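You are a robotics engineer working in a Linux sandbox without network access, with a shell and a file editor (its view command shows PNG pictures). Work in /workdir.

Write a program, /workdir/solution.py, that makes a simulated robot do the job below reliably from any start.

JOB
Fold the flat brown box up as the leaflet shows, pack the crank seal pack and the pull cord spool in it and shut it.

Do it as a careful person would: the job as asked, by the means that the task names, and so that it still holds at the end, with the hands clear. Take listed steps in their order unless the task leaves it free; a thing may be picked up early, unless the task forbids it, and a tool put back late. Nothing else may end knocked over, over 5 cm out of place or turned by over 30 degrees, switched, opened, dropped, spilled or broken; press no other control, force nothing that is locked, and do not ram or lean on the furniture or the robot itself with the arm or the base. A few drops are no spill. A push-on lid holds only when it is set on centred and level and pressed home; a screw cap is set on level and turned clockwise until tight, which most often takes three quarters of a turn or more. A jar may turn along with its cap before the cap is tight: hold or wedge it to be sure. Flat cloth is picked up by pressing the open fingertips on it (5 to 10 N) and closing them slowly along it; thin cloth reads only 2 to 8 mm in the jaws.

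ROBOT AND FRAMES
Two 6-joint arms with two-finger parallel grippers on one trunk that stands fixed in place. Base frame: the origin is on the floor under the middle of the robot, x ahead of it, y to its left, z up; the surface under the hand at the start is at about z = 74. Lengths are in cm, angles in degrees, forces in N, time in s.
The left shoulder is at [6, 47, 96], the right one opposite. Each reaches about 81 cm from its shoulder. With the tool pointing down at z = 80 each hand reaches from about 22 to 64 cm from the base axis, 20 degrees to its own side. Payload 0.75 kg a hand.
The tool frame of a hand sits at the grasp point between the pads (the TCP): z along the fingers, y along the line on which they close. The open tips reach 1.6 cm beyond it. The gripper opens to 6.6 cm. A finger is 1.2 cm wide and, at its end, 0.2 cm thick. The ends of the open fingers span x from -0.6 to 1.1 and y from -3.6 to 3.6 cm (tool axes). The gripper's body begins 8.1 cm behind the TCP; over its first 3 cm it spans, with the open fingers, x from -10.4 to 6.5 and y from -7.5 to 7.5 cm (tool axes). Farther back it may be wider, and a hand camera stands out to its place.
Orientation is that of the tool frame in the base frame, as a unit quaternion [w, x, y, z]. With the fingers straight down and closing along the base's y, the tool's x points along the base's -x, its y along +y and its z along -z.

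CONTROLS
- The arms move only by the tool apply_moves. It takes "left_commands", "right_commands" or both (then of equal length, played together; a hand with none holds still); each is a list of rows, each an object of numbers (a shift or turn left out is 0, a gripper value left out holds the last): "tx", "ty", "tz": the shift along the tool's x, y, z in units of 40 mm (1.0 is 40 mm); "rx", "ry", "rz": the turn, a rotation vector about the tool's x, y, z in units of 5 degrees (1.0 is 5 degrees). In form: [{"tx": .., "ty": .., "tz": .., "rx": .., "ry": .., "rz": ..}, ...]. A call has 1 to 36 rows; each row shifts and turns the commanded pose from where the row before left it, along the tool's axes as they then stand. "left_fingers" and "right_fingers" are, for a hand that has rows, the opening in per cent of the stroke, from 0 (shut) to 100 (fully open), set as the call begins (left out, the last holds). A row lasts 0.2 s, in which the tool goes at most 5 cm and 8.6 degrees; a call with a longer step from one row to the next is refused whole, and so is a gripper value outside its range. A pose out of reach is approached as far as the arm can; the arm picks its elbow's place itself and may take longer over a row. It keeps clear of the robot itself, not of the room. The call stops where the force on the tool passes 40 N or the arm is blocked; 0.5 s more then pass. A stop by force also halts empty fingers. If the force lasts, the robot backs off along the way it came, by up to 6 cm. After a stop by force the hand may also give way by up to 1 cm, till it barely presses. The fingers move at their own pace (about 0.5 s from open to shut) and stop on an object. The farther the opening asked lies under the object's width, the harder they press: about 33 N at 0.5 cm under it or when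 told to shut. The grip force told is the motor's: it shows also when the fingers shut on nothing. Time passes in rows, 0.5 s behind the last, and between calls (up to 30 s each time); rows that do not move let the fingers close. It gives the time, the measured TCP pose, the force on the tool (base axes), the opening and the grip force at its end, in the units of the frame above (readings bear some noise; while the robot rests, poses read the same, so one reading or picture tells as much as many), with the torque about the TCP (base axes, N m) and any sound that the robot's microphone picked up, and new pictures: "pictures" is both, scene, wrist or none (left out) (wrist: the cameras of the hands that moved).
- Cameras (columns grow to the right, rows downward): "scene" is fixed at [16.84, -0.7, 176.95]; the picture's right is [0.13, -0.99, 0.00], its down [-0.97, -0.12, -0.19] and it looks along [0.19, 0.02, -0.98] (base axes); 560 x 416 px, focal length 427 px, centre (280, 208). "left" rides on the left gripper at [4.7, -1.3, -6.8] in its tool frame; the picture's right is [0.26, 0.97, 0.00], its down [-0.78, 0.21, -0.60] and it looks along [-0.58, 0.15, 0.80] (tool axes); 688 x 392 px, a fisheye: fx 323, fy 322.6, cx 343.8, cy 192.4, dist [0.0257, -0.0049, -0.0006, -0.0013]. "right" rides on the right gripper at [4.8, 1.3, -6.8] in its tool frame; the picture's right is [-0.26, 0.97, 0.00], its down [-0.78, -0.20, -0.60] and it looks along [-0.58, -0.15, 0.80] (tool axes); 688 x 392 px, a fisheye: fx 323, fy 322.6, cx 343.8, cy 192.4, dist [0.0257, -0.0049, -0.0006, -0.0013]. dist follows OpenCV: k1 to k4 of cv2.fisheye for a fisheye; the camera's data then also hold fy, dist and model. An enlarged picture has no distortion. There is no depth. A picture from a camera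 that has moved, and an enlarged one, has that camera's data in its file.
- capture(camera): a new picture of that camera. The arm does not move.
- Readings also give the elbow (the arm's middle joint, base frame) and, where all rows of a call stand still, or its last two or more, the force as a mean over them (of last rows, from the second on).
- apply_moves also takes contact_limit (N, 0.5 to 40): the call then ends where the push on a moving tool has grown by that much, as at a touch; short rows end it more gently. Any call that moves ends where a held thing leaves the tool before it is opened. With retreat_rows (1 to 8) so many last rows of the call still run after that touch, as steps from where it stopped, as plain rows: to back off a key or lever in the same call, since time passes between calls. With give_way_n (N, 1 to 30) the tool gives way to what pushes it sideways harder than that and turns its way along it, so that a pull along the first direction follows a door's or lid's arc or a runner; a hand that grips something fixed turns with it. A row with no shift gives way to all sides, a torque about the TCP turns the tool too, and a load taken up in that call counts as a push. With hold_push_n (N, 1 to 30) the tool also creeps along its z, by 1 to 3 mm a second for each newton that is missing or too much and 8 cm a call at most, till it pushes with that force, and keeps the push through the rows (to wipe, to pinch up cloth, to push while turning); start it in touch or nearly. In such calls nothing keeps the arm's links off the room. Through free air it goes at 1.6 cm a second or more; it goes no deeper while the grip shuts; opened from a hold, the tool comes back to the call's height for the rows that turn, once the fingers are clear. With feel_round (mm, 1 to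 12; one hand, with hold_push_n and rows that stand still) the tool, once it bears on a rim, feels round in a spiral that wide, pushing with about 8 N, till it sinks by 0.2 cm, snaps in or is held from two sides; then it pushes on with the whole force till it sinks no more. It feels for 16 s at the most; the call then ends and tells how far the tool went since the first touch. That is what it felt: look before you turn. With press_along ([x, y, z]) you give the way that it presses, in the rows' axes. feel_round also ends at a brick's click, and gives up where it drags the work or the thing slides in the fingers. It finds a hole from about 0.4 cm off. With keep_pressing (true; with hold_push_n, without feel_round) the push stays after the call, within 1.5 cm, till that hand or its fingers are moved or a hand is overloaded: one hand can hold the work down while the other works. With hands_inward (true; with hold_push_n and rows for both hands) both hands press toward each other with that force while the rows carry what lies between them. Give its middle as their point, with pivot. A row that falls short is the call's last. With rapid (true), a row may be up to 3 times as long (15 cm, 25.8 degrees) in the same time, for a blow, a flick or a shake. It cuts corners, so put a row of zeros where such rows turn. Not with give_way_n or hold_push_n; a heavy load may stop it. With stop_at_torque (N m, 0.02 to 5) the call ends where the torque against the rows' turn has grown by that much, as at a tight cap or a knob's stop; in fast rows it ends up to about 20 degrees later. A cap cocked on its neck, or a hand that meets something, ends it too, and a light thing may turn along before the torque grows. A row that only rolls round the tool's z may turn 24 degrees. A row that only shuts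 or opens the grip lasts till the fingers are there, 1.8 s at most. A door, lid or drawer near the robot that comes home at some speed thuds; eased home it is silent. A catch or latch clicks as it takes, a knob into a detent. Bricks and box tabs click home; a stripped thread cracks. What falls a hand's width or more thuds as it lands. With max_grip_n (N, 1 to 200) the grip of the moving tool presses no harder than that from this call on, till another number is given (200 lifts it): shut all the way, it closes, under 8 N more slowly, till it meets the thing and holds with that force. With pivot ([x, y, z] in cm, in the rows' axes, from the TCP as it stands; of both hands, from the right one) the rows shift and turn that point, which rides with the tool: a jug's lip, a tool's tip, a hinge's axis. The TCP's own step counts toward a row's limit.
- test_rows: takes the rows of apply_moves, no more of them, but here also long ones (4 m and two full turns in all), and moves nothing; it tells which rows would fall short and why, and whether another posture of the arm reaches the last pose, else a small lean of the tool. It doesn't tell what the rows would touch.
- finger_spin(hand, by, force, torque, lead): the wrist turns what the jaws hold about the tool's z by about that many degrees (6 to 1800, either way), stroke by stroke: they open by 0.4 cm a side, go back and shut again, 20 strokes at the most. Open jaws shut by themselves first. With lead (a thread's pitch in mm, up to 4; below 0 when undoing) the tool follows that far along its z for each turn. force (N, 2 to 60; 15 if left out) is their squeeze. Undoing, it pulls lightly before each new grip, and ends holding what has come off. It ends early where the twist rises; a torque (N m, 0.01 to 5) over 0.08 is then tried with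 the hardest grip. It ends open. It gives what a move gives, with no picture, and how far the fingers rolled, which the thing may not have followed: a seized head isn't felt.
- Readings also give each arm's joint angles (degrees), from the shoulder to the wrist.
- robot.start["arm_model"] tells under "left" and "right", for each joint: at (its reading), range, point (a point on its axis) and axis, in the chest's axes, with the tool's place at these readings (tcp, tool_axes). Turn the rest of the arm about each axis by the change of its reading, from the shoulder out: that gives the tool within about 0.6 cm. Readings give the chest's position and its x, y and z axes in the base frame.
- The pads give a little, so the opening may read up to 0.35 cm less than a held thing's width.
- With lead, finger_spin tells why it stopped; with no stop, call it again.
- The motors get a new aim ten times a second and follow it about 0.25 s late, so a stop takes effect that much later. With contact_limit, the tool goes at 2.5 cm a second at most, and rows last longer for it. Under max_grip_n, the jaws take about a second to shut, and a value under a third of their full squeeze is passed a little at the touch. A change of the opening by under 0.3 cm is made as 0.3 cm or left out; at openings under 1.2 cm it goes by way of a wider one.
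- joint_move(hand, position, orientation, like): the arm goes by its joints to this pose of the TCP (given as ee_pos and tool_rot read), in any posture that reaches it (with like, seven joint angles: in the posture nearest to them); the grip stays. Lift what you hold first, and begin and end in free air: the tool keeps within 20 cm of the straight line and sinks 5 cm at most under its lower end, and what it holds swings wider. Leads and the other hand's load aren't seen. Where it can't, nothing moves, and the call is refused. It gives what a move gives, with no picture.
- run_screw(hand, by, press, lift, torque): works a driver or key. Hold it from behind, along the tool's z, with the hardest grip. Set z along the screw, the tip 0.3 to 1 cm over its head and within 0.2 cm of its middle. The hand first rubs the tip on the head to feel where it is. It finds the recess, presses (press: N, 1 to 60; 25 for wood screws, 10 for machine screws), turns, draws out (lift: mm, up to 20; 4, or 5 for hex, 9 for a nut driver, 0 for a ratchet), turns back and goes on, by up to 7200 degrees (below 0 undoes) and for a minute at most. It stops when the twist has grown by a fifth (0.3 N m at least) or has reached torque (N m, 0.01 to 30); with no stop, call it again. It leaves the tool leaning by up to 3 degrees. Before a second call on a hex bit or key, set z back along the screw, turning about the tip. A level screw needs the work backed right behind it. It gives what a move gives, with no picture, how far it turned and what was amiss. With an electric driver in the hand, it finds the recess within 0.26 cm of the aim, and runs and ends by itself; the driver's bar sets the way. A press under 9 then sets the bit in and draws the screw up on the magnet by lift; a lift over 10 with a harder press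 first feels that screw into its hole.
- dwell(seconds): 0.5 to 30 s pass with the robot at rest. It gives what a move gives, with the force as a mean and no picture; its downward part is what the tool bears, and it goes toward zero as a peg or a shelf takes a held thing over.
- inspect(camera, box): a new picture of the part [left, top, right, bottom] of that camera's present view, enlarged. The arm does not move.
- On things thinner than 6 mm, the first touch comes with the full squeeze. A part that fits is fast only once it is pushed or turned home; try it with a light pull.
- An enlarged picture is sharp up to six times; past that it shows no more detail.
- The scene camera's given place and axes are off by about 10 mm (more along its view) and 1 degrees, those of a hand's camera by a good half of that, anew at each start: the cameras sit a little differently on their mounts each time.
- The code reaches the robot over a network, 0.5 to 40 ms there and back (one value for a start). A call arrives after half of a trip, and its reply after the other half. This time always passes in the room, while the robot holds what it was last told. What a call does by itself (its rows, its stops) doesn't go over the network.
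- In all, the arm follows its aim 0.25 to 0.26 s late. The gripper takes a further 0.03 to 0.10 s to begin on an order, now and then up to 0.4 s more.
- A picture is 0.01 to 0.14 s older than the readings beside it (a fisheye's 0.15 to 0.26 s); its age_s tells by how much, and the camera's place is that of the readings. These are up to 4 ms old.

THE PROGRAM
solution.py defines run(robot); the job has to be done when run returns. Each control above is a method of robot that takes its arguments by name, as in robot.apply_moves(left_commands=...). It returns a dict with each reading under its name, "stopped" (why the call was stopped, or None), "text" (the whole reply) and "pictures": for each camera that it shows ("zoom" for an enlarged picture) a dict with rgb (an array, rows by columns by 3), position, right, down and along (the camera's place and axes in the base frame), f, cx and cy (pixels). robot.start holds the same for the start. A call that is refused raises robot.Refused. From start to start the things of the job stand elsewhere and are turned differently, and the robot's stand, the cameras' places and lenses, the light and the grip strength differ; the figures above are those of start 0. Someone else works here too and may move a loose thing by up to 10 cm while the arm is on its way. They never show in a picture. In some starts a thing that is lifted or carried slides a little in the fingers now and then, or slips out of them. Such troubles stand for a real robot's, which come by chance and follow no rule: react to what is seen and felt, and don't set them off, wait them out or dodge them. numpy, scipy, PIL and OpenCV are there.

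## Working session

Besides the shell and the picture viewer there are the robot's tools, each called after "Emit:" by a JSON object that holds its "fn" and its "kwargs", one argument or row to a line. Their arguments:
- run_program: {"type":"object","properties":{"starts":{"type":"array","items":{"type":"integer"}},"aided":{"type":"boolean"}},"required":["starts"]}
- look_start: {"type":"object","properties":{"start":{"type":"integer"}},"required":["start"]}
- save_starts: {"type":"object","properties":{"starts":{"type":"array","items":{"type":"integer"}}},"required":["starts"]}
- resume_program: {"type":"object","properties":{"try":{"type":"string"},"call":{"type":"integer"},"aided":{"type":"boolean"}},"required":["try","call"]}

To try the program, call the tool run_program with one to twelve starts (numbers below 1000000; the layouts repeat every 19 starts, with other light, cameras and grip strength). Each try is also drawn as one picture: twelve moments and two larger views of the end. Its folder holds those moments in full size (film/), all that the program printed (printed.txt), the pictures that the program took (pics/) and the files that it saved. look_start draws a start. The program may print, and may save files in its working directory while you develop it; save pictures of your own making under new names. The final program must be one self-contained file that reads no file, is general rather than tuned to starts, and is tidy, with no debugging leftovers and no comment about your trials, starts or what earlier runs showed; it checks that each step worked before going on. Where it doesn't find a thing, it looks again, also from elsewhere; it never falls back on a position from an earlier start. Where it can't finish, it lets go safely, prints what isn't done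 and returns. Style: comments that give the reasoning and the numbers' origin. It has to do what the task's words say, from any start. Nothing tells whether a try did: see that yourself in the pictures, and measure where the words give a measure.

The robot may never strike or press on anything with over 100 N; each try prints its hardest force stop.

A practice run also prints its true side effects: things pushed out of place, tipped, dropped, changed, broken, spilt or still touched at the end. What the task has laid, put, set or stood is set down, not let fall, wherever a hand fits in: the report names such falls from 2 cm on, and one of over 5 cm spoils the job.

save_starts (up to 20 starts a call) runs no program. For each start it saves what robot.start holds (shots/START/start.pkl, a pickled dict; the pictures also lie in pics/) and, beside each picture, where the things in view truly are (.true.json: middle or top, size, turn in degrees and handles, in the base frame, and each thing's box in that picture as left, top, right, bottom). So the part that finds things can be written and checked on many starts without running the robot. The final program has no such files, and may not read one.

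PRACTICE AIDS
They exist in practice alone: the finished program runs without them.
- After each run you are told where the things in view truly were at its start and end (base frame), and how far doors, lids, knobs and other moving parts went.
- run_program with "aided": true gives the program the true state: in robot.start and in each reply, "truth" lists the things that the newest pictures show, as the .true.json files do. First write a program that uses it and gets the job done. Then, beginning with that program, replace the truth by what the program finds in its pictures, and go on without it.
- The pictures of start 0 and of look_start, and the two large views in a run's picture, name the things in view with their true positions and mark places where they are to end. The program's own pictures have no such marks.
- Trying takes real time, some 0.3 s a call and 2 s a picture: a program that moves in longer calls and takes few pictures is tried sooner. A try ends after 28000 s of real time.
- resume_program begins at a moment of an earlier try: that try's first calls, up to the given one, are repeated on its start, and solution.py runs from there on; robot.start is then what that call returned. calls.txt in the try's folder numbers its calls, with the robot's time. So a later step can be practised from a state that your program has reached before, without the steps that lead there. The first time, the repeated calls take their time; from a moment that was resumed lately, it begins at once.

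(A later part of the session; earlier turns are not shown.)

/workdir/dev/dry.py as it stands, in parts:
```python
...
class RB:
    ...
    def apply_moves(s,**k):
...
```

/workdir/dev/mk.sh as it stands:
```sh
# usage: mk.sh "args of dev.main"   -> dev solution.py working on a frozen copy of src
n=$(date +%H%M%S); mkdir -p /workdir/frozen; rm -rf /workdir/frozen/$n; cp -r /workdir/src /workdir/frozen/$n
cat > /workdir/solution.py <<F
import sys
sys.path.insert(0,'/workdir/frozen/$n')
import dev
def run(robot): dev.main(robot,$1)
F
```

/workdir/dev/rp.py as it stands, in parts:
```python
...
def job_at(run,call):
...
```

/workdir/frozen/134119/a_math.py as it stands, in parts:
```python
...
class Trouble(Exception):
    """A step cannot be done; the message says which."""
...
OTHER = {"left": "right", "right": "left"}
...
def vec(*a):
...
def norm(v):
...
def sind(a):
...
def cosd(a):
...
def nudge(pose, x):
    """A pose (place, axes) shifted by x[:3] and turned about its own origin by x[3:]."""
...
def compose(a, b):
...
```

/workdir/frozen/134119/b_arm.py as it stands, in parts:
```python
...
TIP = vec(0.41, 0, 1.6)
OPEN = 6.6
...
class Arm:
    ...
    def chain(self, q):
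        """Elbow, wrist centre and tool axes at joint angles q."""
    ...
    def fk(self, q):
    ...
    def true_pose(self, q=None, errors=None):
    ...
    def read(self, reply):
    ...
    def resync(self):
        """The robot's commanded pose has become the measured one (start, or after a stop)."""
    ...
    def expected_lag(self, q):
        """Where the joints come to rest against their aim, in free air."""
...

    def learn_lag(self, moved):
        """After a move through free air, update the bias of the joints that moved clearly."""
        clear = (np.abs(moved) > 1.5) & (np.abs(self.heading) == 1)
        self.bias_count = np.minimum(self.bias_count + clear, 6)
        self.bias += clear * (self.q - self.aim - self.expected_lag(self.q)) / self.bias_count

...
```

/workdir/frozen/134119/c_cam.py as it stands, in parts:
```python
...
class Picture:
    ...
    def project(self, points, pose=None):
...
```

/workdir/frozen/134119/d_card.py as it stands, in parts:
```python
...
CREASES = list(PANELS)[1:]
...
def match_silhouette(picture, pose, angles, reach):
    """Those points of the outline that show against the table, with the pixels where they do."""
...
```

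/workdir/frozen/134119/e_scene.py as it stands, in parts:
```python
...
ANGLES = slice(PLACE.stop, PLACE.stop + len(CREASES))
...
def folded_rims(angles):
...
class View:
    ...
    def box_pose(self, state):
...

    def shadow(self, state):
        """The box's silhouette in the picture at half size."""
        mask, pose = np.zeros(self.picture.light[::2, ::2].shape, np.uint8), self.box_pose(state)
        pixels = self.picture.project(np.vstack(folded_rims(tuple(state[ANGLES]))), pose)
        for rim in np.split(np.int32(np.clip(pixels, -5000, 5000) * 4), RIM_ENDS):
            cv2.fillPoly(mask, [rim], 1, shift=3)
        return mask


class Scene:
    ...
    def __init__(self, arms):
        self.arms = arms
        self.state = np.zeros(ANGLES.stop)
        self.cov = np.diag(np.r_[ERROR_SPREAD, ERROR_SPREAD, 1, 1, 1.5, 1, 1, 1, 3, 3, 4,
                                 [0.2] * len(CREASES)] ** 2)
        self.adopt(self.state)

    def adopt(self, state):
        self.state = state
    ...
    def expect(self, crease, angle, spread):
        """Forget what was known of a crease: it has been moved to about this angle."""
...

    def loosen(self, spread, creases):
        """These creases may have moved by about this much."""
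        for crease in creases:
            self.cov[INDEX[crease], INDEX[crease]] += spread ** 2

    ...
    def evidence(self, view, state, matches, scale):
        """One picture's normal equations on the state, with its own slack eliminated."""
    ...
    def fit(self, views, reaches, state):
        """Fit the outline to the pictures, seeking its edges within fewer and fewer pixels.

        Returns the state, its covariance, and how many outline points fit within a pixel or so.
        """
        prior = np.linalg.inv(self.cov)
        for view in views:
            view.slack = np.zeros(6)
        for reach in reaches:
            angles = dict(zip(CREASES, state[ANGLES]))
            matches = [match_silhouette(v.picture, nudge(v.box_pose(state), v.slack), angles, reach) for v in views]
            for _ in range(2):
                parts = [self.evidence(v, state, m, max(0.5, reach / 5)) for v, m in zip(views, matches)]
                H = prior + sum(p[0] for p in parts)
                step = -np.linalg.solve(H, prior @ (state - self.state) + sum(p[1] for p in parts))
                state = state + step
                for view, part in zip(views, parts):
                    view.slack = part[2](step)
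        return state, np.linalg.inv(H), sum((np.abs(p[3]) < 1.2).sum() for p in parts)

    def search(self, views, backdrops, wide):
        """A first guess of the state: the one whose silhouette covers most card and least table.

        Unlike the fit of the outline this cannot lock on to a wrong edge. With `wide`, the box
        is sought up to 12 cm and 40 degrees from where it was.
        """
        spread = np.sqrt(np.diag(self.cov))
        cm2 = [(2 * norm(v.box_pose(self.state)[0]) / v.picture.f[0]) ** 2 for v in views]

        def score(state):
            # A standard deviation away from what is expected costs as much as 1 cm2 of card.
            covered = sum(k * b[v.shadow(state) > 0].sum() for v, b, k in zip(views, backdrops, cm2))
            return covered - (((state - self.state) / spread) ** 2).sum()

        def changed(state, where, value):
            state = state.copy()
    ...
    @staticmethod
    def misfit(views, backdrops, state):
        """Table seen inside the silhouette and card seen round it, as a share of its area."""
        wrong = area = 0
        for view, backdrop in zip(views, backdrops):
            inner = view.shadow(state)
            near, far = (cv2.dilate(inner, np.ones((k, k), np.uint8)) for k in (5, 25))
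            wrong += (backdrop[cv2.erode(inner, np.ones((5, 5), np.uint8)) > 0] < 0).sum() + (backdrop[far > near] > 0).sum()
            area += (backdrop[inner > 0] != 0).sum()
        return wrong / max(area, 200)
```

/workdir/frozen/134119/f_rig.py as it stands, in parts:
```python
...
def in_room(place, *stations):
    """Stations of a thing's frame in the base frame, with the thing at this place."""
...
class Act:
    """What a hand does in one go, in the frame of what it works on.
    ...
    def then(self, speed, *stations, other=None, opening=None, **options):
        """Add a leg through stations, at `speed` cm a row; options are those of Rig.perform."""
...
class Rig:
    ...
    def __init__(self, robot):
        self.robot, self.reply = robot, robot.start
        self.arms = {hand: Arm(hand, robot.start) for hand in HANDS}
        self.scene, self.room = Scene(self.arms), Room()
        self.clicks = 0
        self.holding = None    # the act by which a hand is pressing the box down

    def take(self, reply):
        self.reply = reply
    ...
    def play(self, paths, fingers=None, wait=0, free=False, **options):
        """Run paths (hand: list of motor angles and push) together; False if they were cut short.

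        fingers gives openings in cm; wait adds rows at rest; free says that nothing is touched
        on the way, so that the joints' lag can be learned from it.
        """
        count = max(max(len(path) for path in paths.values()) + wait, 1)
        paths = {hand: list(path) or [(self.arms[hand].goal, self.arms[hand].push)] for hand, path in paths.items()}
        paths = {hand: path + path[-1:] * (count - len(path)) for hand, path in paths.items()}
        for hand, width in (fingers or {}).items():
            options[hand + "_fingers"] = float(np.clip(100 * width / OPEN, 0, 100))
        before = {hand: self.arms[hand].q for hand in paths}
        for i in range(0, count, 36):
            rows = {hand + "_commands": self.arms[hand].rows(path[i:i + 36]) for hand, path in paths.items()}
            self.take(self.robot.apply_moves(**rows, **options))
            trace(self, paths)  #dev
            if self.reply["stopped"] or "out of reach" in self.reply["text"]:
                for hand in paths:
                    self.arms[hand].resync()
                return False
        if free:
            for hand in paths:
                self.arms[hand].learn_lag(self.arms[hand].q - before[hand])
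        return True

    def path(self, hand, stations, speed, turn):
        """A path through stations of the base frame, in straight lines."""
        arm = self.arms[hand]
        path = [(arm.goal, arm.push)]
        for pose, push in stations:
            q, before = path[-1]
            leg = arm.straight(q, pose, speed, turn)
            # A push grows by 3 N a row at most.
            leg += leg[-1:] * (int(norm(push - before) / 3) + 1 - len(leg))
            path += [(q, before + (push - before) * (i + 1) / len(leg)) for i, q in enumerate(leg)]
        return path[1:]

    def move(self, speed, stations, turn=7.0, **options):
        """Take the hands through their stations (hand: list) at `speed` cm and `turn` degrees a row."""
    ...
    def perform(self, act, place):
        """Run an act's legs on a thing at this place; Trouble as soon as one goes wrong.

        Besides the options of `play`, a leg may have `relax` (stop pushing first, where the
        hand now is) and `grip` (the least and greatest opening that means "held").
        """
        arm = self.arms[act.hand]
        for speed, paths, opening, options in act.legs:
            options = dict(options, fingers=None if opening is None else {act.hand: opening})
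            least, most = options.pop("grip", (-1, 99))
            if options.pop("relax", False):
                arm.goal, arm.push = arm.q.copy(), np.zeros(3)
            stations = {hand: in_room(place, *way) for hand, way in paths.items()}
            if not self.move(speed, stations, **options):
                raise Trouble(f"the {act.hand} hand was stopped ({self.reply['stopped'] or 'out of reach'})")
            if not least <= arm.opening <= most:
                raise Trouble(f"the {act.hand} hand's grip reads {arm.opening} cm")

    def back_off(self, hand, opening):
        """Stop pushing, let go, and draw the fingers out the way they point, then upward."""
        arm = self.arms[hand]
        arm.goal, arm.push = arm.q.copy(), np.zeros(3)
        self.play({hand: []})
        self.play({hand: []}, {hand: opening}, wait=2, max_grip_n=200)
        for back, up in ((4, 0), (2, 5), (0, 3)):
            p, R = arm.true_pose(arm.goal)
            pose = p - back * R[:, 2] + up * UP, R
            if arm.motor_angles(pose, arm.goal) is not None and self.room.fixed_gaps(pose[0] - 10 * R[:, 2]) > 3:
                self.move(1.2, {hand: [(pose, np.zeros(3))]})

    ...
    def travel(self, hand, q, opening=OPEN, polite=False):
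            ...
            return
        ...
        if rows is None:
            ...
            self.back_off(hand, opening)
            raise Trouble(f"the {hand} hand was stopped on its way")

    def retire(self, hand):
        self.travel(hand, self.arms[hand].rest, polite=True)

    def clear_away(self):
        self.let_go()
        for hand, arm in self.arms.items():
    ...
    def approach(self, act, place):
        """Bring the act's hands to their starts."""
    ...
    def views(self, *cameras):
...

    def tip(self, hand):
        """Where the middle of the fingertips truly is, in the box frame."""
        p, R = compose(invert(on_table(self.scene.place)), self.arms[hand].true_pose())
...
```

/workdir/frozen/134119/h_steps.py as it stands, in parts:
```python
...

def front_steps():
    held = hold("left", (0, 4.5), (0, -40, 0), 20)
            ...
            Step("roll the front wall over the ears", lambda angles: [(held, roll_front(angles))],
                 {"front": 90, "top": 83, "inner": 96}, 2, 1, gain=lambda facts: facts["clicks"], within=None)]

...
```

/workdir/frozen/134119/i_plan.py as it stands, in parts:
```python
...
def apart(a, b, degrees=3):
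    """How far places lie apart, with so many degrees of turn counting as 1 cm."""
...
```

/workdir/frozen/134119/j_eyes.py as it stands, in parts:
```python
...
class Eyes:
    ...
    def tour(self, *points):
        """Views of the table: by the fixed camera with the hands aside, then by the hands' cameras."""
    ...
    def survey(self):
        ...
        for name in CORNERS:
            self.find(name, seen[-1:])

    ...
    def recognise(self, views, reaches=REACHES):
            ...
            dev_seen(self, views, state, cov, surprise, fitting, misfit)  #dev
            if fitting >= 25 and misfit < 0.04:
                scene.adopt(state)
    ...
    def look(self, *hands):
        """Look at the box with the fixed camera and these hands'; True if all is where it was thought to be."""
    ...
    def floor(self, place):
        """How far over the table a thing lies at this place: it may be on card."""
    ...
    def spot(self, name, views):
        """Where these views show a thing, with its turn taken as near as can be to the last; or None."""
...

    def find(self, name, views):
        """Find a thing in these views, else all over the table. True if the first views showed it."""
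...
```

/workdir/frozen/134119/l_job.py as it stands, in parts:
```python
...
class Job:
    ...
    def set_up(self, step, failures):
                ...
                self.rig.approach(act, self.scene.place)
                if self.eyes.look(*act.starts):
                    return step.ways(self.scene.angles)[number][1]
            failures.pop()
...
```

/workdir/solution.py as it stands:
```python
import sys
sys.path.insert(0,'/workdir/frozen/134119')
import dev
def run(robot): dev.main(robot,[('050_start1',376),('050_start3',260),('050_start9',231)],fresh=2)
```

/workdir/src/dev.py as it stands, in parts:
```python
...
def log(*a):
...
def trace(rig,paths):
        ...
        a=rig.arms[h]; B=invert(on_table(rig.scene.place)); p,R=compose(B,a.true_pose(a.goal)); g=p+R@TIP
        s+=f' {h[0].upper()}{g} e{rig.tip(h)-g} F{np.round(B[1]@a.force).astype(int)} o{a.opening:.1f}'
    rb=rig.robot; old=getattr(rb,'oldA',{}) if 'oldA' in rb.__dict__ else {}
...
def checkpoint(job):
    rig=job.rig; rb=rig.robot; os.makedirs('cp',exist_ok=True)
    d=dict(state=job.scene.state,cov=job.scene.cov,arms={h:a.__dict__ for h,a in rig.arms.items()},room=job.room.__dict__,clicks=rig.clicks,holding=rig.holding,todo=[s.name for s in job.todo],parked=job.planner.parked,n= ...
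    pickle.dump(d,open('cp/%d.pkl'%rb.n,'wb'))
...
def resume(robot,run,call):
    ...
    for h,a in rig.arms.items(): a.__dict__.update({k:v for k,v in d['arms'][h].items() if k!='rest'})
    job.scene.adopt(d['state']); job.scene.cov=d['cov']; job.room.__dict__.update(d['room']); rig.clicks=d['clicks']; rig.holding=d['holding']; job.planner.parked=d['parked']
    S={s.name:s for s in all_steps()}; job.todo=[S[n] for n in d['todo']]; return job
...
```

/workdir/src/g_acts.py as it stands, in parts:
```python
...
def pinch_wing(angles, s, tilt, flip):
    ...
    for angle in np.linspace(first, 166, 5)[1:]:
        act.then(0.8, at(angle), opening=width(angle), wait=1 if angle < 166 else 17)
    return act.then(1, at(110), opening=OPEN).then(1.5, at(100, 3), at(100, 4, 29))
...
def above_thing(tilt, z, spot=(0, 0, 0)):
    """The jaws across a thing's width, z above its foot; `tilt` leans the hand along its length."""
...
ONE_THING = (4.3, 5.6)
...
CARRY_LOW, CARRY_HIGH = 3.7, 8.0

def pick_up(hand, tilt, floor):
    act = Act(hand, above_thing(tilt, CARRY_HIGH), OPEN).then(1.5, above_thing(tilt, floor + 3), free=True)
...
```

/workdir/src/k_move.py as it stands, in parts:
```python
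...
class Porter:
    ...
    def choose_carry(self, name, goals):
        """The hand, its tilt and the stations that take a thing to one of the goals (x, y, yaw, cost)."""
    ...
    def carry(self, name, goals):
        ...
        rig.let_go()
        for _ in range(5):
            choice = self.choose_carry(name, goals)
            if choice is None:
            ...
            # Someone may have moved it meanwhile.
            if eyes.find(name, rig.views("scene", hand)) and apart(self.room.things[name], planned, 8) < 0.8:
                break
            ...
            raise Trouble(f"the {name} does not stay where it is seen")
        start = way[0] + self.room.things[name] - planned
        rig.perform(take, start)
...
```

View /workdir/pics/z.png

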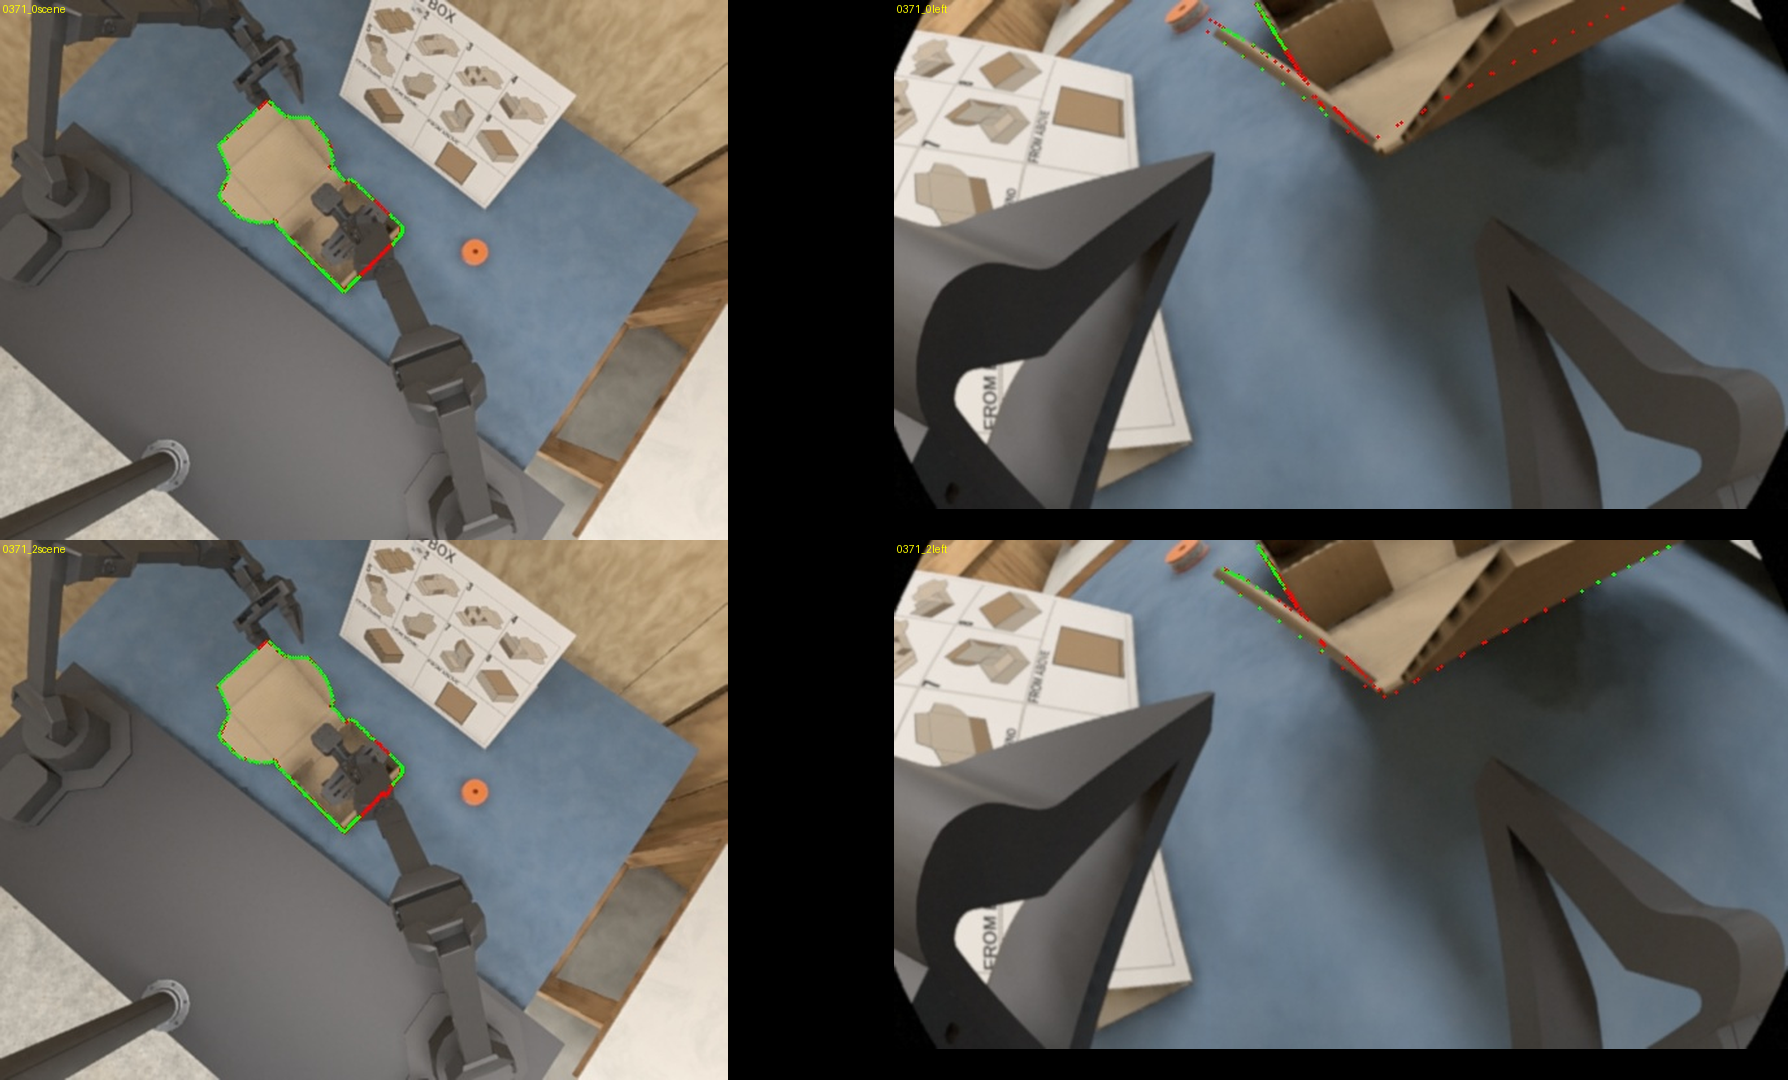

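```bash
cd /workdir && cat > dev/ed.py <<'E'
def sub(f,a,b,n=1):
    p='/workdir/src/'+f; s=open(p).read(); assert s.count(a)>=1,(f,a[:60]); open(p,'w').write(s.replace(a,b) if n==0 else s.replace(a,b,n))
def between(f,a,b,new):
    p='/workdir/src/'+f; s=open(p).read(); i=s.index(a); j=len(s) if b is None else s.index(b,i); open(p,'w').write(s[:i]+new+s[j:])
E
cd dev && python3 - <<'E'
from ed import *
# --- stops reset both hands
sub('f_rig.py',"""        self.holding = None    # the act by which a hand is pressing the box down
""","""        self.holding = None    # the act by which a hand is pressing the box down
        self.jolted = []    # an idle hand whose commanded pose was reset by the other's stop
""")
between('f_rig.py','        count = max(max(len(path)','    def path(self',"""        paths, self.jolted = {**{hand: [] for hand in self.jolted}, **paths}, []
        count = max(max(len(path) for path in paths.values()) + wait, 1)
        paths = {hand: list(path) or [(self.arms[hand].goal, self.arms[hand].push)] for hand, path in paths.items()}
        paths = {hand: path + path[-1:] * (count - len(path)) for hand, path in paths.items()}
        for hand, width in (fingers or {}).items():
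            options[hand + "_fingers"] = float(np.clip(100 * width / OPEN, 0, 100))
        before = {hand: self.arms[hand].q for hand in paths}
        for i in range(0, count, 36):
            rows = {hand + "_commands": self.arms[hand].rows(path[i:i + 36]) for hand, path in paths.items()}
            self.take(self.robot.apply_moves(**rows, **options))
            trace(self, paths)  #dev
            if self.reply["stopped"] or "out of reach" in self.reply["text"]:
                for hand, arm in self.arms.items():
                    if hand in paths:
                        arm.resync()
                    elif self.reply["stopped"]:
                        arm.command, self.jolted = arm.read_pose, [hand]
                return False
        for hand in paths:
            if free and not self.arms[hand].astray():
                self.arms[hand].learn_lag(self.arms[hand].q - before[hand])
        return True

""")
sub('b_arm.py',"""    def learn_lag(self""","""    def astray(self):
        \"\"\"In free air the hand comes to within half a centimetre of its goal.\"\"\"
        return norm(self.fk(self.q)[0] - self.fk(self.goal)[0]) > 1

    def learn_lag(self""")
sub('f_rig.py',"""            raise Trouble(f"the {hand} hand was stopped on its way")
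""","""            raise Trouble(f"the {hand} hand was stopped on its way")
        if arm.astray():
            # Then the robot's commanded pose isn't the one reckoned with, but where the joints tell.
            log("ASTRAY", hand)  #dev
            arm.command = arm.fk(arm.q - arm.expected_lag(arm.q))
            self.play({hand: []}, wait=2)
""")
between('f_rig.py','        Besides the options of `play`','    def back_off(',"""        Besides the options of `play`, a leg may have `relax` (stop pushing first, where the
        hand now is), `grip` (the least and greatest opening that means "held") and `sliding`
        (card is meant to slide in the jaws, which the robot may take for a loss and stop).
        \"\"\"
        arm = self.arms[act.hand]
        for speed, paths, opening, options in act.legs:
            options = dict(options, fingers=None if opening is None else {act.hand: opening})
            (least, most), sliding = options.pop("grip", (-1, 99)), options.pop("sliding", False)
            if options.pop("relax", False):
                arm.goal, arm.push = arm.q.copy(), np.zeros(3)
            stations = {hand: in_room(place, *way) for hand, way in paths.items()}
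            done = self.move(speed, stations, **options)
            if sliding and "left the tool" in (self.reply["stopped"] or ""):
                done = self.move(speed, {hand: way[-1:] for hand, way in stations.items()}, **options)
            if not done:
                raise Trouble(f"the {act.hand} hand was stopped ({self.reply['stopped'] or 'out of reach'})")
            if options.get("free") and arm.astray():
                raise Trouble(f"the {act.hand} hand has met something")
            if not least <= arm.opening <= most:
                raise Trouble(f"the {act.hand} hand's grip reads {arm.opening} cm")

""")
between('f_rig.py','\n    def tip(self',None,'')
sub('dev.py',"e{rig.tip(h)-g}","e{(lambda t:t[0]+t[1]@TIP)(compose(B,a.true_pose()))-g}")
sub('g_acts.py',"wait=1 if angle < 166 else 17)","wait=1 if angle < 166 else 26, sliding=True)")
# --- pick and place
between('g_acts.py','def pick_up(',None,'''def eyeing_thing(tilt, spot=(0, 0, 0)):
    """The hand's camera looks 36 degrees ahead of the fingers, so it sees a thing whole from a little behind it."""
    back = (3.5 + 0.15 * tilt) * vec(cosd(spot[2]), sind(spot[2]), 0)
    return above_thing(tilt, CARRY_HIGH, spot - back)


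def pick_up(hand, tilt, floor):
    act = Act(hand, eyeing_thing(tilt), OPEN)
    act.then(1.5, above_thing(tilt, CARRY_HIGH), above_thing(tilt, floor + 2.8), free=True)
    act.then(0.4, above_thing(tilt, floor + 0.45), free=True)
    return act.then(1, opening=0, wait=6, max_grip_n=25, grip=ONE_THING)


def set_down(hand, tilt, floor, spot=(0, 0, 0)):
    act = Act(hand, above_thing(tilt, CARRY_HIGH, spot), 5.2)
    act.then(1.2, above_thing(tilt, floor + 1.8, spot), grip=ONE_THING).then(0.4, above_thing(tilt, floor + 0.35, spot), wait=1)
    act.then(1, opening=OPEN, wait=3, max_grip_n=200)
    return act.then(1.2, above_thing(tilt, CARRY_HIGH, spot), eyeing_thing(tilt, spot))
''')
between('k_move.py','        for _ in range(5):\n            choice','        start = way[0] + self','''        searched = False
        for _ in range(5):
            choice = self.choose_carry(name, goals)
            if choice is None:
                return False
            hand, tilt, way, stations = choice
            log("CARRY", name, hand, tilt, way[0], way[-1])  #dev
            planned = self.room.things[name]
            take = pick_up(hand, tilt, eyes.floor(way[0]))
            rig.retire(OTHER[hand])
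            rig.approach(take, way[0])
            # Someone may have moved it meanwhile.
            seen = eyes.spot(name, rig.views("scene", hand))
            if seen is None and not searched:
                searched = eyes.find(name, [])
                continue
            self.room.things[name] = planned if seen is None else seen
            if apart(self.room.things[name], planned, 8) < 1.2:
                break
        else:
            raise Trouble(f"the {name} does not stay where it is seen")
''')
between('j_eyes.py','    def find(self',None,'''    def find(self, name, *views):
        """Find a thing in these views, else all over the table."""
        points = [place[:2] for place in (self.room.things.get(name), self.scene.place) if place is not None]
        for attempt in itertools.chain([views] if views else [], self.tour(*points)):
            place = self.spot(name, attempt)
            if place is not None:
                self.room.things[name] = place
                return
        raise Trouble(f"the {name} is nowhere to be seen")
''')
sub('k_move.py',"                searched = eyes.find(name, [])\n","                eyes.find(name)\n                searched = True\n")
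sub('k_move.py','eyes.find(name, rig.views("scene", hand))','eyes.find(name, *rig.views("scene", hand))')
sub('j_eyes.py','self.find(name, seen[-1:])','self.find(name, seen[-1])')
# --- vision scaled by distance, locked creases
sub('e_scene.py',"""    def shadow(self, state):""","""    def distance(self, state):
        \"\"\"How far away the card in this picture is, for the most part.\"\"\"
        points, pose = np.vstack(folded_rims(tuple(state[ANGLES]))), self.box_pose(state)
        pixels, away = self.picture.project(points, pose), np.linalg.norm(points - pose[0], axis=1)
        shown = (pixels > 0).all(1) & (pixels < self.picture.light.shape[::-1]).all(1)
        return np.percentile(away[shown] if shown.any() else away, 15)

    def pixel_area(self, state):
        \"\"\"The card that a pixel covers at half size, cm2.\"\"\"
        return (2 * self.distance(state) / self.picture.f[0]) ** 2

    def shadow(self, state):""")
sub('e_scene.py',"cm2 = [(2 * norm(v.box_pose(self.state)[0]) / v.picture.f[0]) ** 2 for v in views]","cm2 = [view.pixel_area(self.state) for view in views]")
between('e_scene.py','        for reach in reaches:','                H = prior + sum','''        # Close by, the same error is so many more pixels.
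        zooms = [np.clip(22 / view.distance(state), 1, 3) for view in views]
        for reach in reaches:
            angles = dict(zip(CREASES, state[ANGLES]))
            matches = [match_silhouette(v.picture, nudge(v.box_pose(state), v.slack), angles, reach * zoom)
                       for v, zoom in zip(views, zooms)]
            for _ in range(2):
                parts = [self.evidence(v, state, m, max(0.5, reach / 5) * zoom) for v, m, zoom in zip(views, matches, zooms)]
''')
between('e_scene.py','    def misfit(',None,'''    def misfit(views, backdrops, state):
        """Table seen inside the silhouette and card seen round it, in cm2, in the worst of the pictures."""
        areas = []
        for view, backdrop in zip(views, backdrops):
            inner = view.shadow(state)
            near, far = (cv2.dilate(inner, np.ones((k, k), np.uint8)) for k in (5, 25))
            wrong = (backdrop[cv2.erode(inner, np.ones((5, 5), np.uint8)) > 0] < 0).sum() + (backdrop[far > near] > 0).sum()
            areas.append(wrong * view.pixel_area(state))
        return max(areas)
''')
sub('j_eyes.py',"misfit < 0.04","misfit < 20")
sub('dev.py',"mis%.3f","mis%.1f")
sub('e_scene.py',"""        self.adopt(self.state)

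""","""        self.locked = set()    # creases that the front wall's tabs hold fast
        self.adopt(self.state)

""")
sub('e_scene.py',"        for crease in creases:\n            self.cov","        for crease in set(creases) - self.locked:\n            self.cov")
sub('h_steps.py',"""                 {"front": 90, "top": 83, "inner": 96}, 2, 1,""","""                 LOCKED, 2, 1,""")
sub('h_steps.py',"def front_steps():","""# Once the tabs are in their slots, they hold the front wall, the front ears and the sides so.
LOCKED = {"front": 89.6, "top": 81, "inner": 98.5, "front ear+": 89.6, "front ear-": 89.6, "side+": 89.3, "side-": 89.3}


def front_steps():""")
sub('l_job.py',"""            self.eyes.look(*act.starts)
            self.eyes.measure""","""            if felt and step.result is LOCKED:
                scene.lock(LOCKED)
            self.eyes.look(*act.starts)
            self.eyes.measure""")
sub('e_scene.py',"""    def loosen(self""","""    def lock(self, angles):
        for crease, angle in angles.items():
            self.expect(crease, angle, 0.5)
            self.locked.add(crease)

    def loosen(self""")
sub('dev.py',"parked=job.planner.parked,","parked=job.planner.parked,locked=job.scene.locked,")
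sub('dev.py',"job.planner.parked=d['parked']","job.planner.parked=d['parked']; job.scene.locked=d.get('locked',set())")
E
cd .. ; python3 dev/dry.py 3 | cut -c1-170 | head -30; cat > dev/t17.py <<'E'
from rp import *
job=job_at('051_start3',367); job.scene.lock(LOCKED); os.chdir('/tmp/rp')
import re
fs=sorted(glob.glob('/workdir/runs/051_start3/pics/*.png')); print([f.split('/')[-1][:5] for f in fs if 380<int(f.split('/')[-1][:3])<410])
E
cd dev; python3 t17.py; grep -nE '^(36[5-9]|37[01]) ' ../runs/051_start3/calls.txt
```

```text
== 3 [30.8  4.  22. ] [array([ 26.7, -27.8, 113. ]), array([ 47.9, -21.7, 159. ])]
  SLIDE [30.8  4.  22. ] -> [39.5  6.  22.5] [39.5  6.  22.5] 14 ('left', array([8.76, 1.59, 6.5 ])) []
  SLIDE [39.5  6.  22.5] -> [35.  -2.   7.5] [36.29  0.29  7.5 ] 19 ('left', array([8.76, 1.59, 6.5 ])) []
  SLIDE [36.29  0.29  7.5 ] -> [35.  -2.   7.5] [36.29  0.29  7.5 ] 2 ('left', array([8.76, 1.59, 6.5 ])) []
  SLIDE [36.29  0.29  7.5 ] -> [36.5  0.   0. ] [36.5  0.   0. ] 5 ('left', array([-8.76,  1.59,  6.5 ])) []
  CARRY crank seal pack right 0 [ 26.7 -27.8 293. ] [ 34.1   0.4 270. ]
  CARRY pull cord spool right -15 [ 47.9 -21.7 180. ] [ 40.4   0.2 180. ]
   left 0 calls 234 t 577 pics 118 cpu 26
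['384_s', '385_l', '389_s', '390_r', '395_s', '396_l', '404_s', '405_l', '408_s', '409_l']
365:365 646.5 s dwell
366:366 646.5 s capture
367:367 646.6 s capture
368:368 651.4 s apply_moves
369:369 652.4 s dwell
370:370 652.4 s capture
371:371 652.4 s capture
```

```bash
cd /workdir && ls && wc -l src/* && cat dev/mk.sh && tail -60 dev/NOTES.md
```

```text
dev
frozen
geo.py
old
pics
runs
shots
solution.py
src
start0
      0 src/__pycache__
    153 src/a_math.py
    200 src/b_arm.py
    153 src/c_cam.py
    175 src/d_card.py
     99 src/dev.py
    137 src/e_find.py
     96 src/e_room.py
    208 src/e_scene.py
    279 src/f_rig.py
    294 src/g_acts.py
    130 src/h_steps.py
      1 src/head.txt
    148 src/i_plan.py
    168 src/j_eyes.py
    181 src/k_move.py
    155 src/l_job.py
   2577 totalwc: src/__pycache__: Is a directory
```

```bash
cd /workdir && cat src/l_job.py && cat src/dev.py
```

```text
from k_move import *  #dev


# ---------------------------------------------------------------- the job

class Job:
    def __init__(self, robot):
        self.rig = Rig(robot)
        self.scene, self.room = self.rig.scene, self.rig.room
        self.eyes, self.planner = Eyes(self.rig), Planner(self.rig)
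        self.porter = Porter(self.rig, self.eyes, self.planner)
        self.todo = all_steps()

    def begin(self):
        self.eyes.survey()
        # The leaflet leaves it free which side goes up first.
        orders = self.todo, self.todo[2:4] + self.todo[:2] + self.todo[4:]
        self.todo = min(orders, key=lambda steps: self.planner.plan(steps, self.scene.angles, self.scene.place)[0])

    def work(self):
        while self.todo:
            step = self.todo[0]
            checkpoint(self)  #dev
            (self.pack if step.name in CORNERS else self.fold)(step)
            self.todo.pop(0)

    def attempt(self, action, *arguments):
        """Do something that may go wrong. If it does, the hands let go and the answer is None."""
        try:
            return action(*arguments) or True
        except (Trouble, self.rig.robot.Refused) as trouble:
            print("Trouble:", trouble)
            log("TROUBLE", trouble)  #dev
            self.rig.free_hands()

    def arrange(self, step):
        """Slide the box and move things aside till a step can be done; returns its ways and their costs."""
        planner, slides = self.planner, 0
        for _ in range(14):
            place, angles = self.scene.place.copy(), self.scene.angles
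            cost, places, aside = planner.plan(self.todo, angles, place)
            weighed = planner.weigh(step, angles, place[None])
            costs = planner.without(weighed, [step.name])[:, 0]
            log("PLAN", round(cost, 2), places[0], aside, costs)  #dev
            # A slide that ended near its target, or the third one, has done enough if the step is in reach.
            if costs.min() < np.inf and (places[0] is place and not aside or slides and apart(places[0], place) < 2 or slides > 2):
                return weighed[0], costs
            if cost == np.inf:
                break
            if aside:
                self.porter.park(aside[0], places)
            elif (planner.without(planner.weigh(step, angles, places[0][None]), [step.name]).min() < np.inf
                  and self.porter.slide(places[0], places)):
                slides += 1
            else:
                planner.rule_out(step, places[0])
        raise Trouble(f"no place found for the box from which to {step.title}")

    def press(self, held):
        """Hold the box down in the given way, or let it go; False if things weren't where they were thought to be."""
        rig = self.rig
        if held is not rig.holding:
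            rig.let_go()
            if held:
                rig.approach(held, self.scene.place)
                if not self.eyes.look(held.hand):
                    return False
                rig.holding = held
                rig.perform(held, self.scene.place)
        return True

    def set_up(self, step, failures):
        """Bring the box and the hands to a step's start. Returns the number of the way chosen and its act."""
        for _ in range(5):
            ways, costs = self.arrange(step)
            number = int(np.argmin([cost + 0.4 * failures.count(i) for i, cost in enumerate(costs)]))
            held, act = ways[number]
            log("WAY", number, act.hand, costs[number])  #dev
            failures.append(number)
            if self.press(held):
                self.rig.approach(act, self.scene.place)
                if self.eyes.look(*act.starts):
                    return step.ways(self.scene.angles)[number][1]
            failures.pop()
        raise Trouble("the box does not stay where it is seen")

    def gain(self, step, changes=()):
        return step.gain({**self.scene.angles, "clicks": self.rig.clicks, **dict(changes)})

    def fold(self, step):
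        """Do a step of the leaflet, measure what came of it, and do it again till that is enough."""
        scene, tried = self.scene, []
        for _ in range(step.tries):
            if self.gain(step) >= step.wanted:
                return
            act = self.attempt(self.set_up, step, tried)
            if not act:
                self.eyes.look()
                continue
            before = scene.angles
            went = self.attempt(self.rig.perform, act, scene.place)
            felt = went and step.within is None and self.gain(step, step.result) >= step.wanted
            scene.loosen(0.7, [crease for crease, angle in before.items() if angle > 5])
            scene.unsettle(0.6, 1.5)
            for crease, angle in step.result.items():
                change = angle - before[crease]
                if went and (felt or step.within):
                    scene.expect(crease, angle, 2 if felt else max(6, abs(change) / 2.5))
                else:
                    scene.expect(crease, angle - change / 2, max(6, abs(change) / 2))
            if felt and step.result is LOCKED:
                scene.lock(LOCKED)
            self.eyes.look(*act.starts)
            self.eyes.measure(step.creases, step.within or 8)
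            log("RESULT", step.name, went, round(self.gain(step), 1))  #dev
        if self.gain(step) < step.least:
            raise Trouble(f"failed to {step.name}")

    def put_in(self, step):
        self.rig.let_go()
        self.eyes.look()
        self.arrange(step)
        name, place = step.name, self.scene.place
        u, v, turn = SPOTS_IN_BOX[name]
        if not self.porter.carry(name, vec(*placed(place[None], vec(u, v, 0)[None])[0, 0, :2], place[2] + turn, 0)[None]):
            # Out of one hand's reach of both the thing and the box: it changes hands on the table.
            self.porter.park(name, [place])

    def pack(self, step):
        """Put a thing in the box, and again if it is not then seen on its spot."""
        name = step.name
        for tries_left in reversed(range(step.tries)):
            self.attempt(self.put_in, step)
            p, R = compose(invert(on_table(self.scene.place)), on_table(self.room.things[name]))
            u, v, turn = SPOTS_IN_BOX[name]
            skew = (name == PACK) * abs(sind(atan2d(R[1, 0], R[0, 0]) - turn))
            corners = p + CORNERS[name] @ R.T
            log("PACKED", name, p, skew)  #dev
            # Within 1 cm of its spot it leaves room for the other thing; at the least it must clear the wings and the flap.
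            clear = (np.abs(corners[:, 0]) < 7.6).all() and (np.abs(corners[:, 1] - 0.5) < 6.4).all()
            if clear and (norm(p[:2] - (u, v)) + 5 * skew < 1.2 or not tries_left or name == SPOOL):
                del self.room.things[name]
                return
        raise Trouble(f"failed to pack the {name}")


def run(robot):
    job = Job(robot)
    if job.attempt(job.begin):
        job.attempt(job.work)
    job.attempt(job.rig.clear_away)
    if job.todo:
        print("Not done:", "; ".join(step.title for step in job.todo))
    else:
        print("The box is folded, packed and shut.")
"""development hooks: logging, truth, checkpoints"""
import numpy as np,pickle,json,builtins,cv2,os,time,traceback
np.set_printoptions(precision=2,suppress=True,linewidth=250)
def log(*a):
    with open('log.txt','a') as f: print(*a,file=f)
builtins.log=log
NAMES={'front wall':'front','wall top':'top','inner wall':'inner','back wall':'back','lid wing':'wing','lid flap':'flap'}
class Proxy:
    def __init__(s,robot,n0=0):
        s._r=robot; s.start=robot.start; s.Refused=robot.Refused; s.n=n0; s.T={}; s.A={}; s.fresh=set(); s.t=robot.start.get('time_s',0); s.note(robot.start)
    def note(s,r):
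        s.t=r.get('time_s',s.t)
        for t in r.get('truth') or []:
            s.T[t['name']]=t
            if 'now' in t and t['name'].startswith('flat'):
                n=t['name'][15:]; m='+' if n.startswith('right') else '-' if n.startswith('left') else ''
                n=n.replace('right ','').replace('left ',''); n=NAMES.get(n,n)+m; s.A[n]=t['now']; s.fresh.add(n)
    def place(s,name='flat brown box'):
        t=s.T.get(name); return None if t is None else np.array([*t['centre'][:2],t['yaw']])
    def __getattr__(s,k):
        f=getattr(s._r,k)
        def call(**kw):
            s.n+=1; r=f(**kw); s.note(r); return r
        return call
def short(n): return n.replace('front ear','fe').replace('back ear','be')
def trace(rig,paths):
    from f_rig import compose,invert,on_table,TIP
    r=rig.reply; ex=[l[:200] for l in r['text'].split('\n') if not l.startswith(('left_','right_','time_s','chest','left joints','right joints','stops so','truth'))and l.strip()]
    s='#%d t%.0f n%d'%(rig.robot.n,r['time_s'],len(next(iter(paths.values()))))
    for h in paths:
        a=rig.arms[h]; B=invert(on_table(rig.scene.place)); p,R=compose(B,a.true_pose(a.goal)); g=p+R@TIP
        s+=f' {h[0].upper()}{g} e{(lambda t:t[0]+t[1]@TIP)(compose(B,a.true_pose()))-g} F{np.round(B[1]@a.force).astype(int)} o{a.opening:.1f}'
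    rb=rig.robot; old=getattr(rb,'oldA',{}) if 'oldA' in rb.__dict__ else {}
    ch={short(k):v for k,v in rb.A.items() if abs(v-old.get(k,0))>1}
    if ch: s+=' '+' '.join('%s=%.0f'%kv for kv in ch.items()); rb.oldA={**old,**{k:v for k,v in rb.A.items() if short(k) in ch}}
    P=rb.place()
    if P is not None and ('oldP' not in rb.__dict__ or np.abs((P-rb.oldP)/(1,1,4)).max()>.29): s+=' box%s'%P; rb.oldP=P
    log(s,*ex)
builtins.trace=trace
def overlay(v,state,name=None):
    from f_rig import silhouette,match_silhouette,nudge,CREASES,ANGLES
    pose=nudge(v.box_pose(state),v.slack); A=dict(zip(CREASES,state[ANGLES])); im=(255*(v.picture.rgb/255).clip(0,1)**.75).astype('u1')
    for x in silhouette(v.picture,pose,A)[2]: cv2.circle(im,tuple(np.int32(np.round(x))),1,(255,0,0),-1)
    for x in match_silhouette(v.picture,pose,A,2)[2]: cv2.circle(im,tuple(np.int32(np.round(x))),1,(0,255,0),-1)
    if name: os.makedirs('ov',exist_ok=True); cv2.imwrite('ov/'+name+'.jpg',im[...,::-1])
    return im
def dev_seen(eyes,views,state,cov,surprise,fitting,misfit):
    from f_rig import PLACE,ANGLES,CREASES,INDEX
    rb=eyes.rig.robot; P=rb.place(); sd=np.sqrt(np.diag(cov))
    s='SEEN #%d %s s%d fit%d mis%.1f %s'%(rb.n,'+'.join(v.camera[0].upper() for v in views),surprise,fitting,misfit,state[PLACE])
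    if P is not None: s+=' d%s'%(state[PLACE]-P)
    for c in CREASES:
        a=state[INDEX[c]]; t=rb.A.get(c); was=eyes.scene.doubt(c)
        if was>2.9 or abs(a-eyes.scene.state[INDEX[c]])>1.5 or (t is not None and abs(a-t)>2.5): s+=' %s %.1f~%.1f'%(short(c),a,sd[INDEX[c]])+('(%.1f)'%t if t is not None else '')
    log(s,'cpu%.0f'%time.process_time())
    for v in views: overlay(v,state,'%04d_%d%s'%(rb.n,surprise,v.camera))
builtins.dev_seen=dev_seen
def dev_spotted(eyes,name,views,found):
    P=eyes.rig.robot.place(name); old=eyes.room.things.get(name)
    if len(views)>1 or old is None or found and found[1]>.45 and np.linalg.norm((found[0]-old)[:2])>1:
        log('SPOT #%d'%eyes.rig.robot.n,name[-5:],'+'.join(v.camera[0].upper() for v in views),found and (found[0],round(float(found[1]),2)),P)
builtins.dev_spotted=dev_spotted
def checkpoint(job):
    rig=job.rig; rb=rig.robot; os.makedirs('cp',exist_ok=True)
    d=dict(state=job.scene.state,cov=job.scene.cov,arms={h:a.__dict__ for h,a in rig.arms.items()},room=job.room.__dict__,clicks=rig.clicks,holding=rig.holding,todo=[s.name for s in job.todo],parked=job.planner.parked,locked=job.scene.locked,n=rb.n,T=rb.T,A=rb.A)
    pickle.dump(d,open('cp/%d.pkl'%rb.n,'wb'))
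    log('\nSTEP',job.todo[0].name,'call',rb.n,'t%.0f'%rb.t,'cpu%.0f'%time.process_time(),{short(k):round(v) for k,v in rb.A.items() if abs(v)>1})
builtins.checkpoint=checkpoint
def resume(robot,run,call):
    from l_job import Job,all_steps
    d=pickle.load(open(f'/workdir/runs/{run}/cp/{call}.pkl','rb')); rb=Proxy(robot,call); now=rb.start
    rb.start=pickle.load(open(f'/workdir/runs/{run}/start.pkl','rb')); pickle.dump(rb.start,open('start.pkl','wb'))
    job=Job(rb); rig=job.rig; rb.T={**d['T'],**rb.T}; rb.A={**d['A'],**rb.A}
    for h,a in rig.arms.items(): a.__dict__.update({k:v for k,v in d['arms'][h].items() if k!='rest'})
    job.scene.adopt(d['state']); job.scene.cov=d['cov']; job.room.__dict__.update(d['room']); rig.clicks=d['clicks']; rig.holding=d['holding']; job.planner.parked=d['parked']; job.scene.locked=d.get('locked',set())
    S={s.name:s for s in all_steps()}; job.todo=[S[n] for n in d['todo']]; return job
def main(robot,run=None,call=None,steps=None,fresh=None):
    import l_job
    if robot.start['time_s']<.5 and run is not None: run,steps=None,fresh
    try:
        if run is None:
            pickle.dump({k:v for k,v in robot.start.items()},open('start.pkl','wb')); rb=Proxy(robot)
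            if steps is None: return l_job.run(rb)
            job=l_job.Job(rb); job.attempt(job.begin)
        else:
            if not isinstance(run,str):
                T=lambda r,c: float([l.split()[1] for l in open(f'/workdir/runs/{r}/calls.txt') if l.split()[0]==str(c)][0])
                run,call=min(run,key=lambda rc: abs(T(*rc)-robot.start['time_s']))
            job=resume(robot,run,call)
        stop=len(job.todo)-(99 if steps is None else steps); real=checkpoint
        def cp(j):
            real(j)
            if len(j.todo)<=stop: raise SystemExit
        builtins.checkpoint=cp
        try: job.attempt(job.work); job.attempt(job.rig.clear_away); print('left',len(job.todo))
        except SystemExit: pass
    except Exception:
        log(traceback.format_exc()); print(traceback.format_exc()[-600:])
    finally: log('END cpu%.0f'%time.process_time())
```

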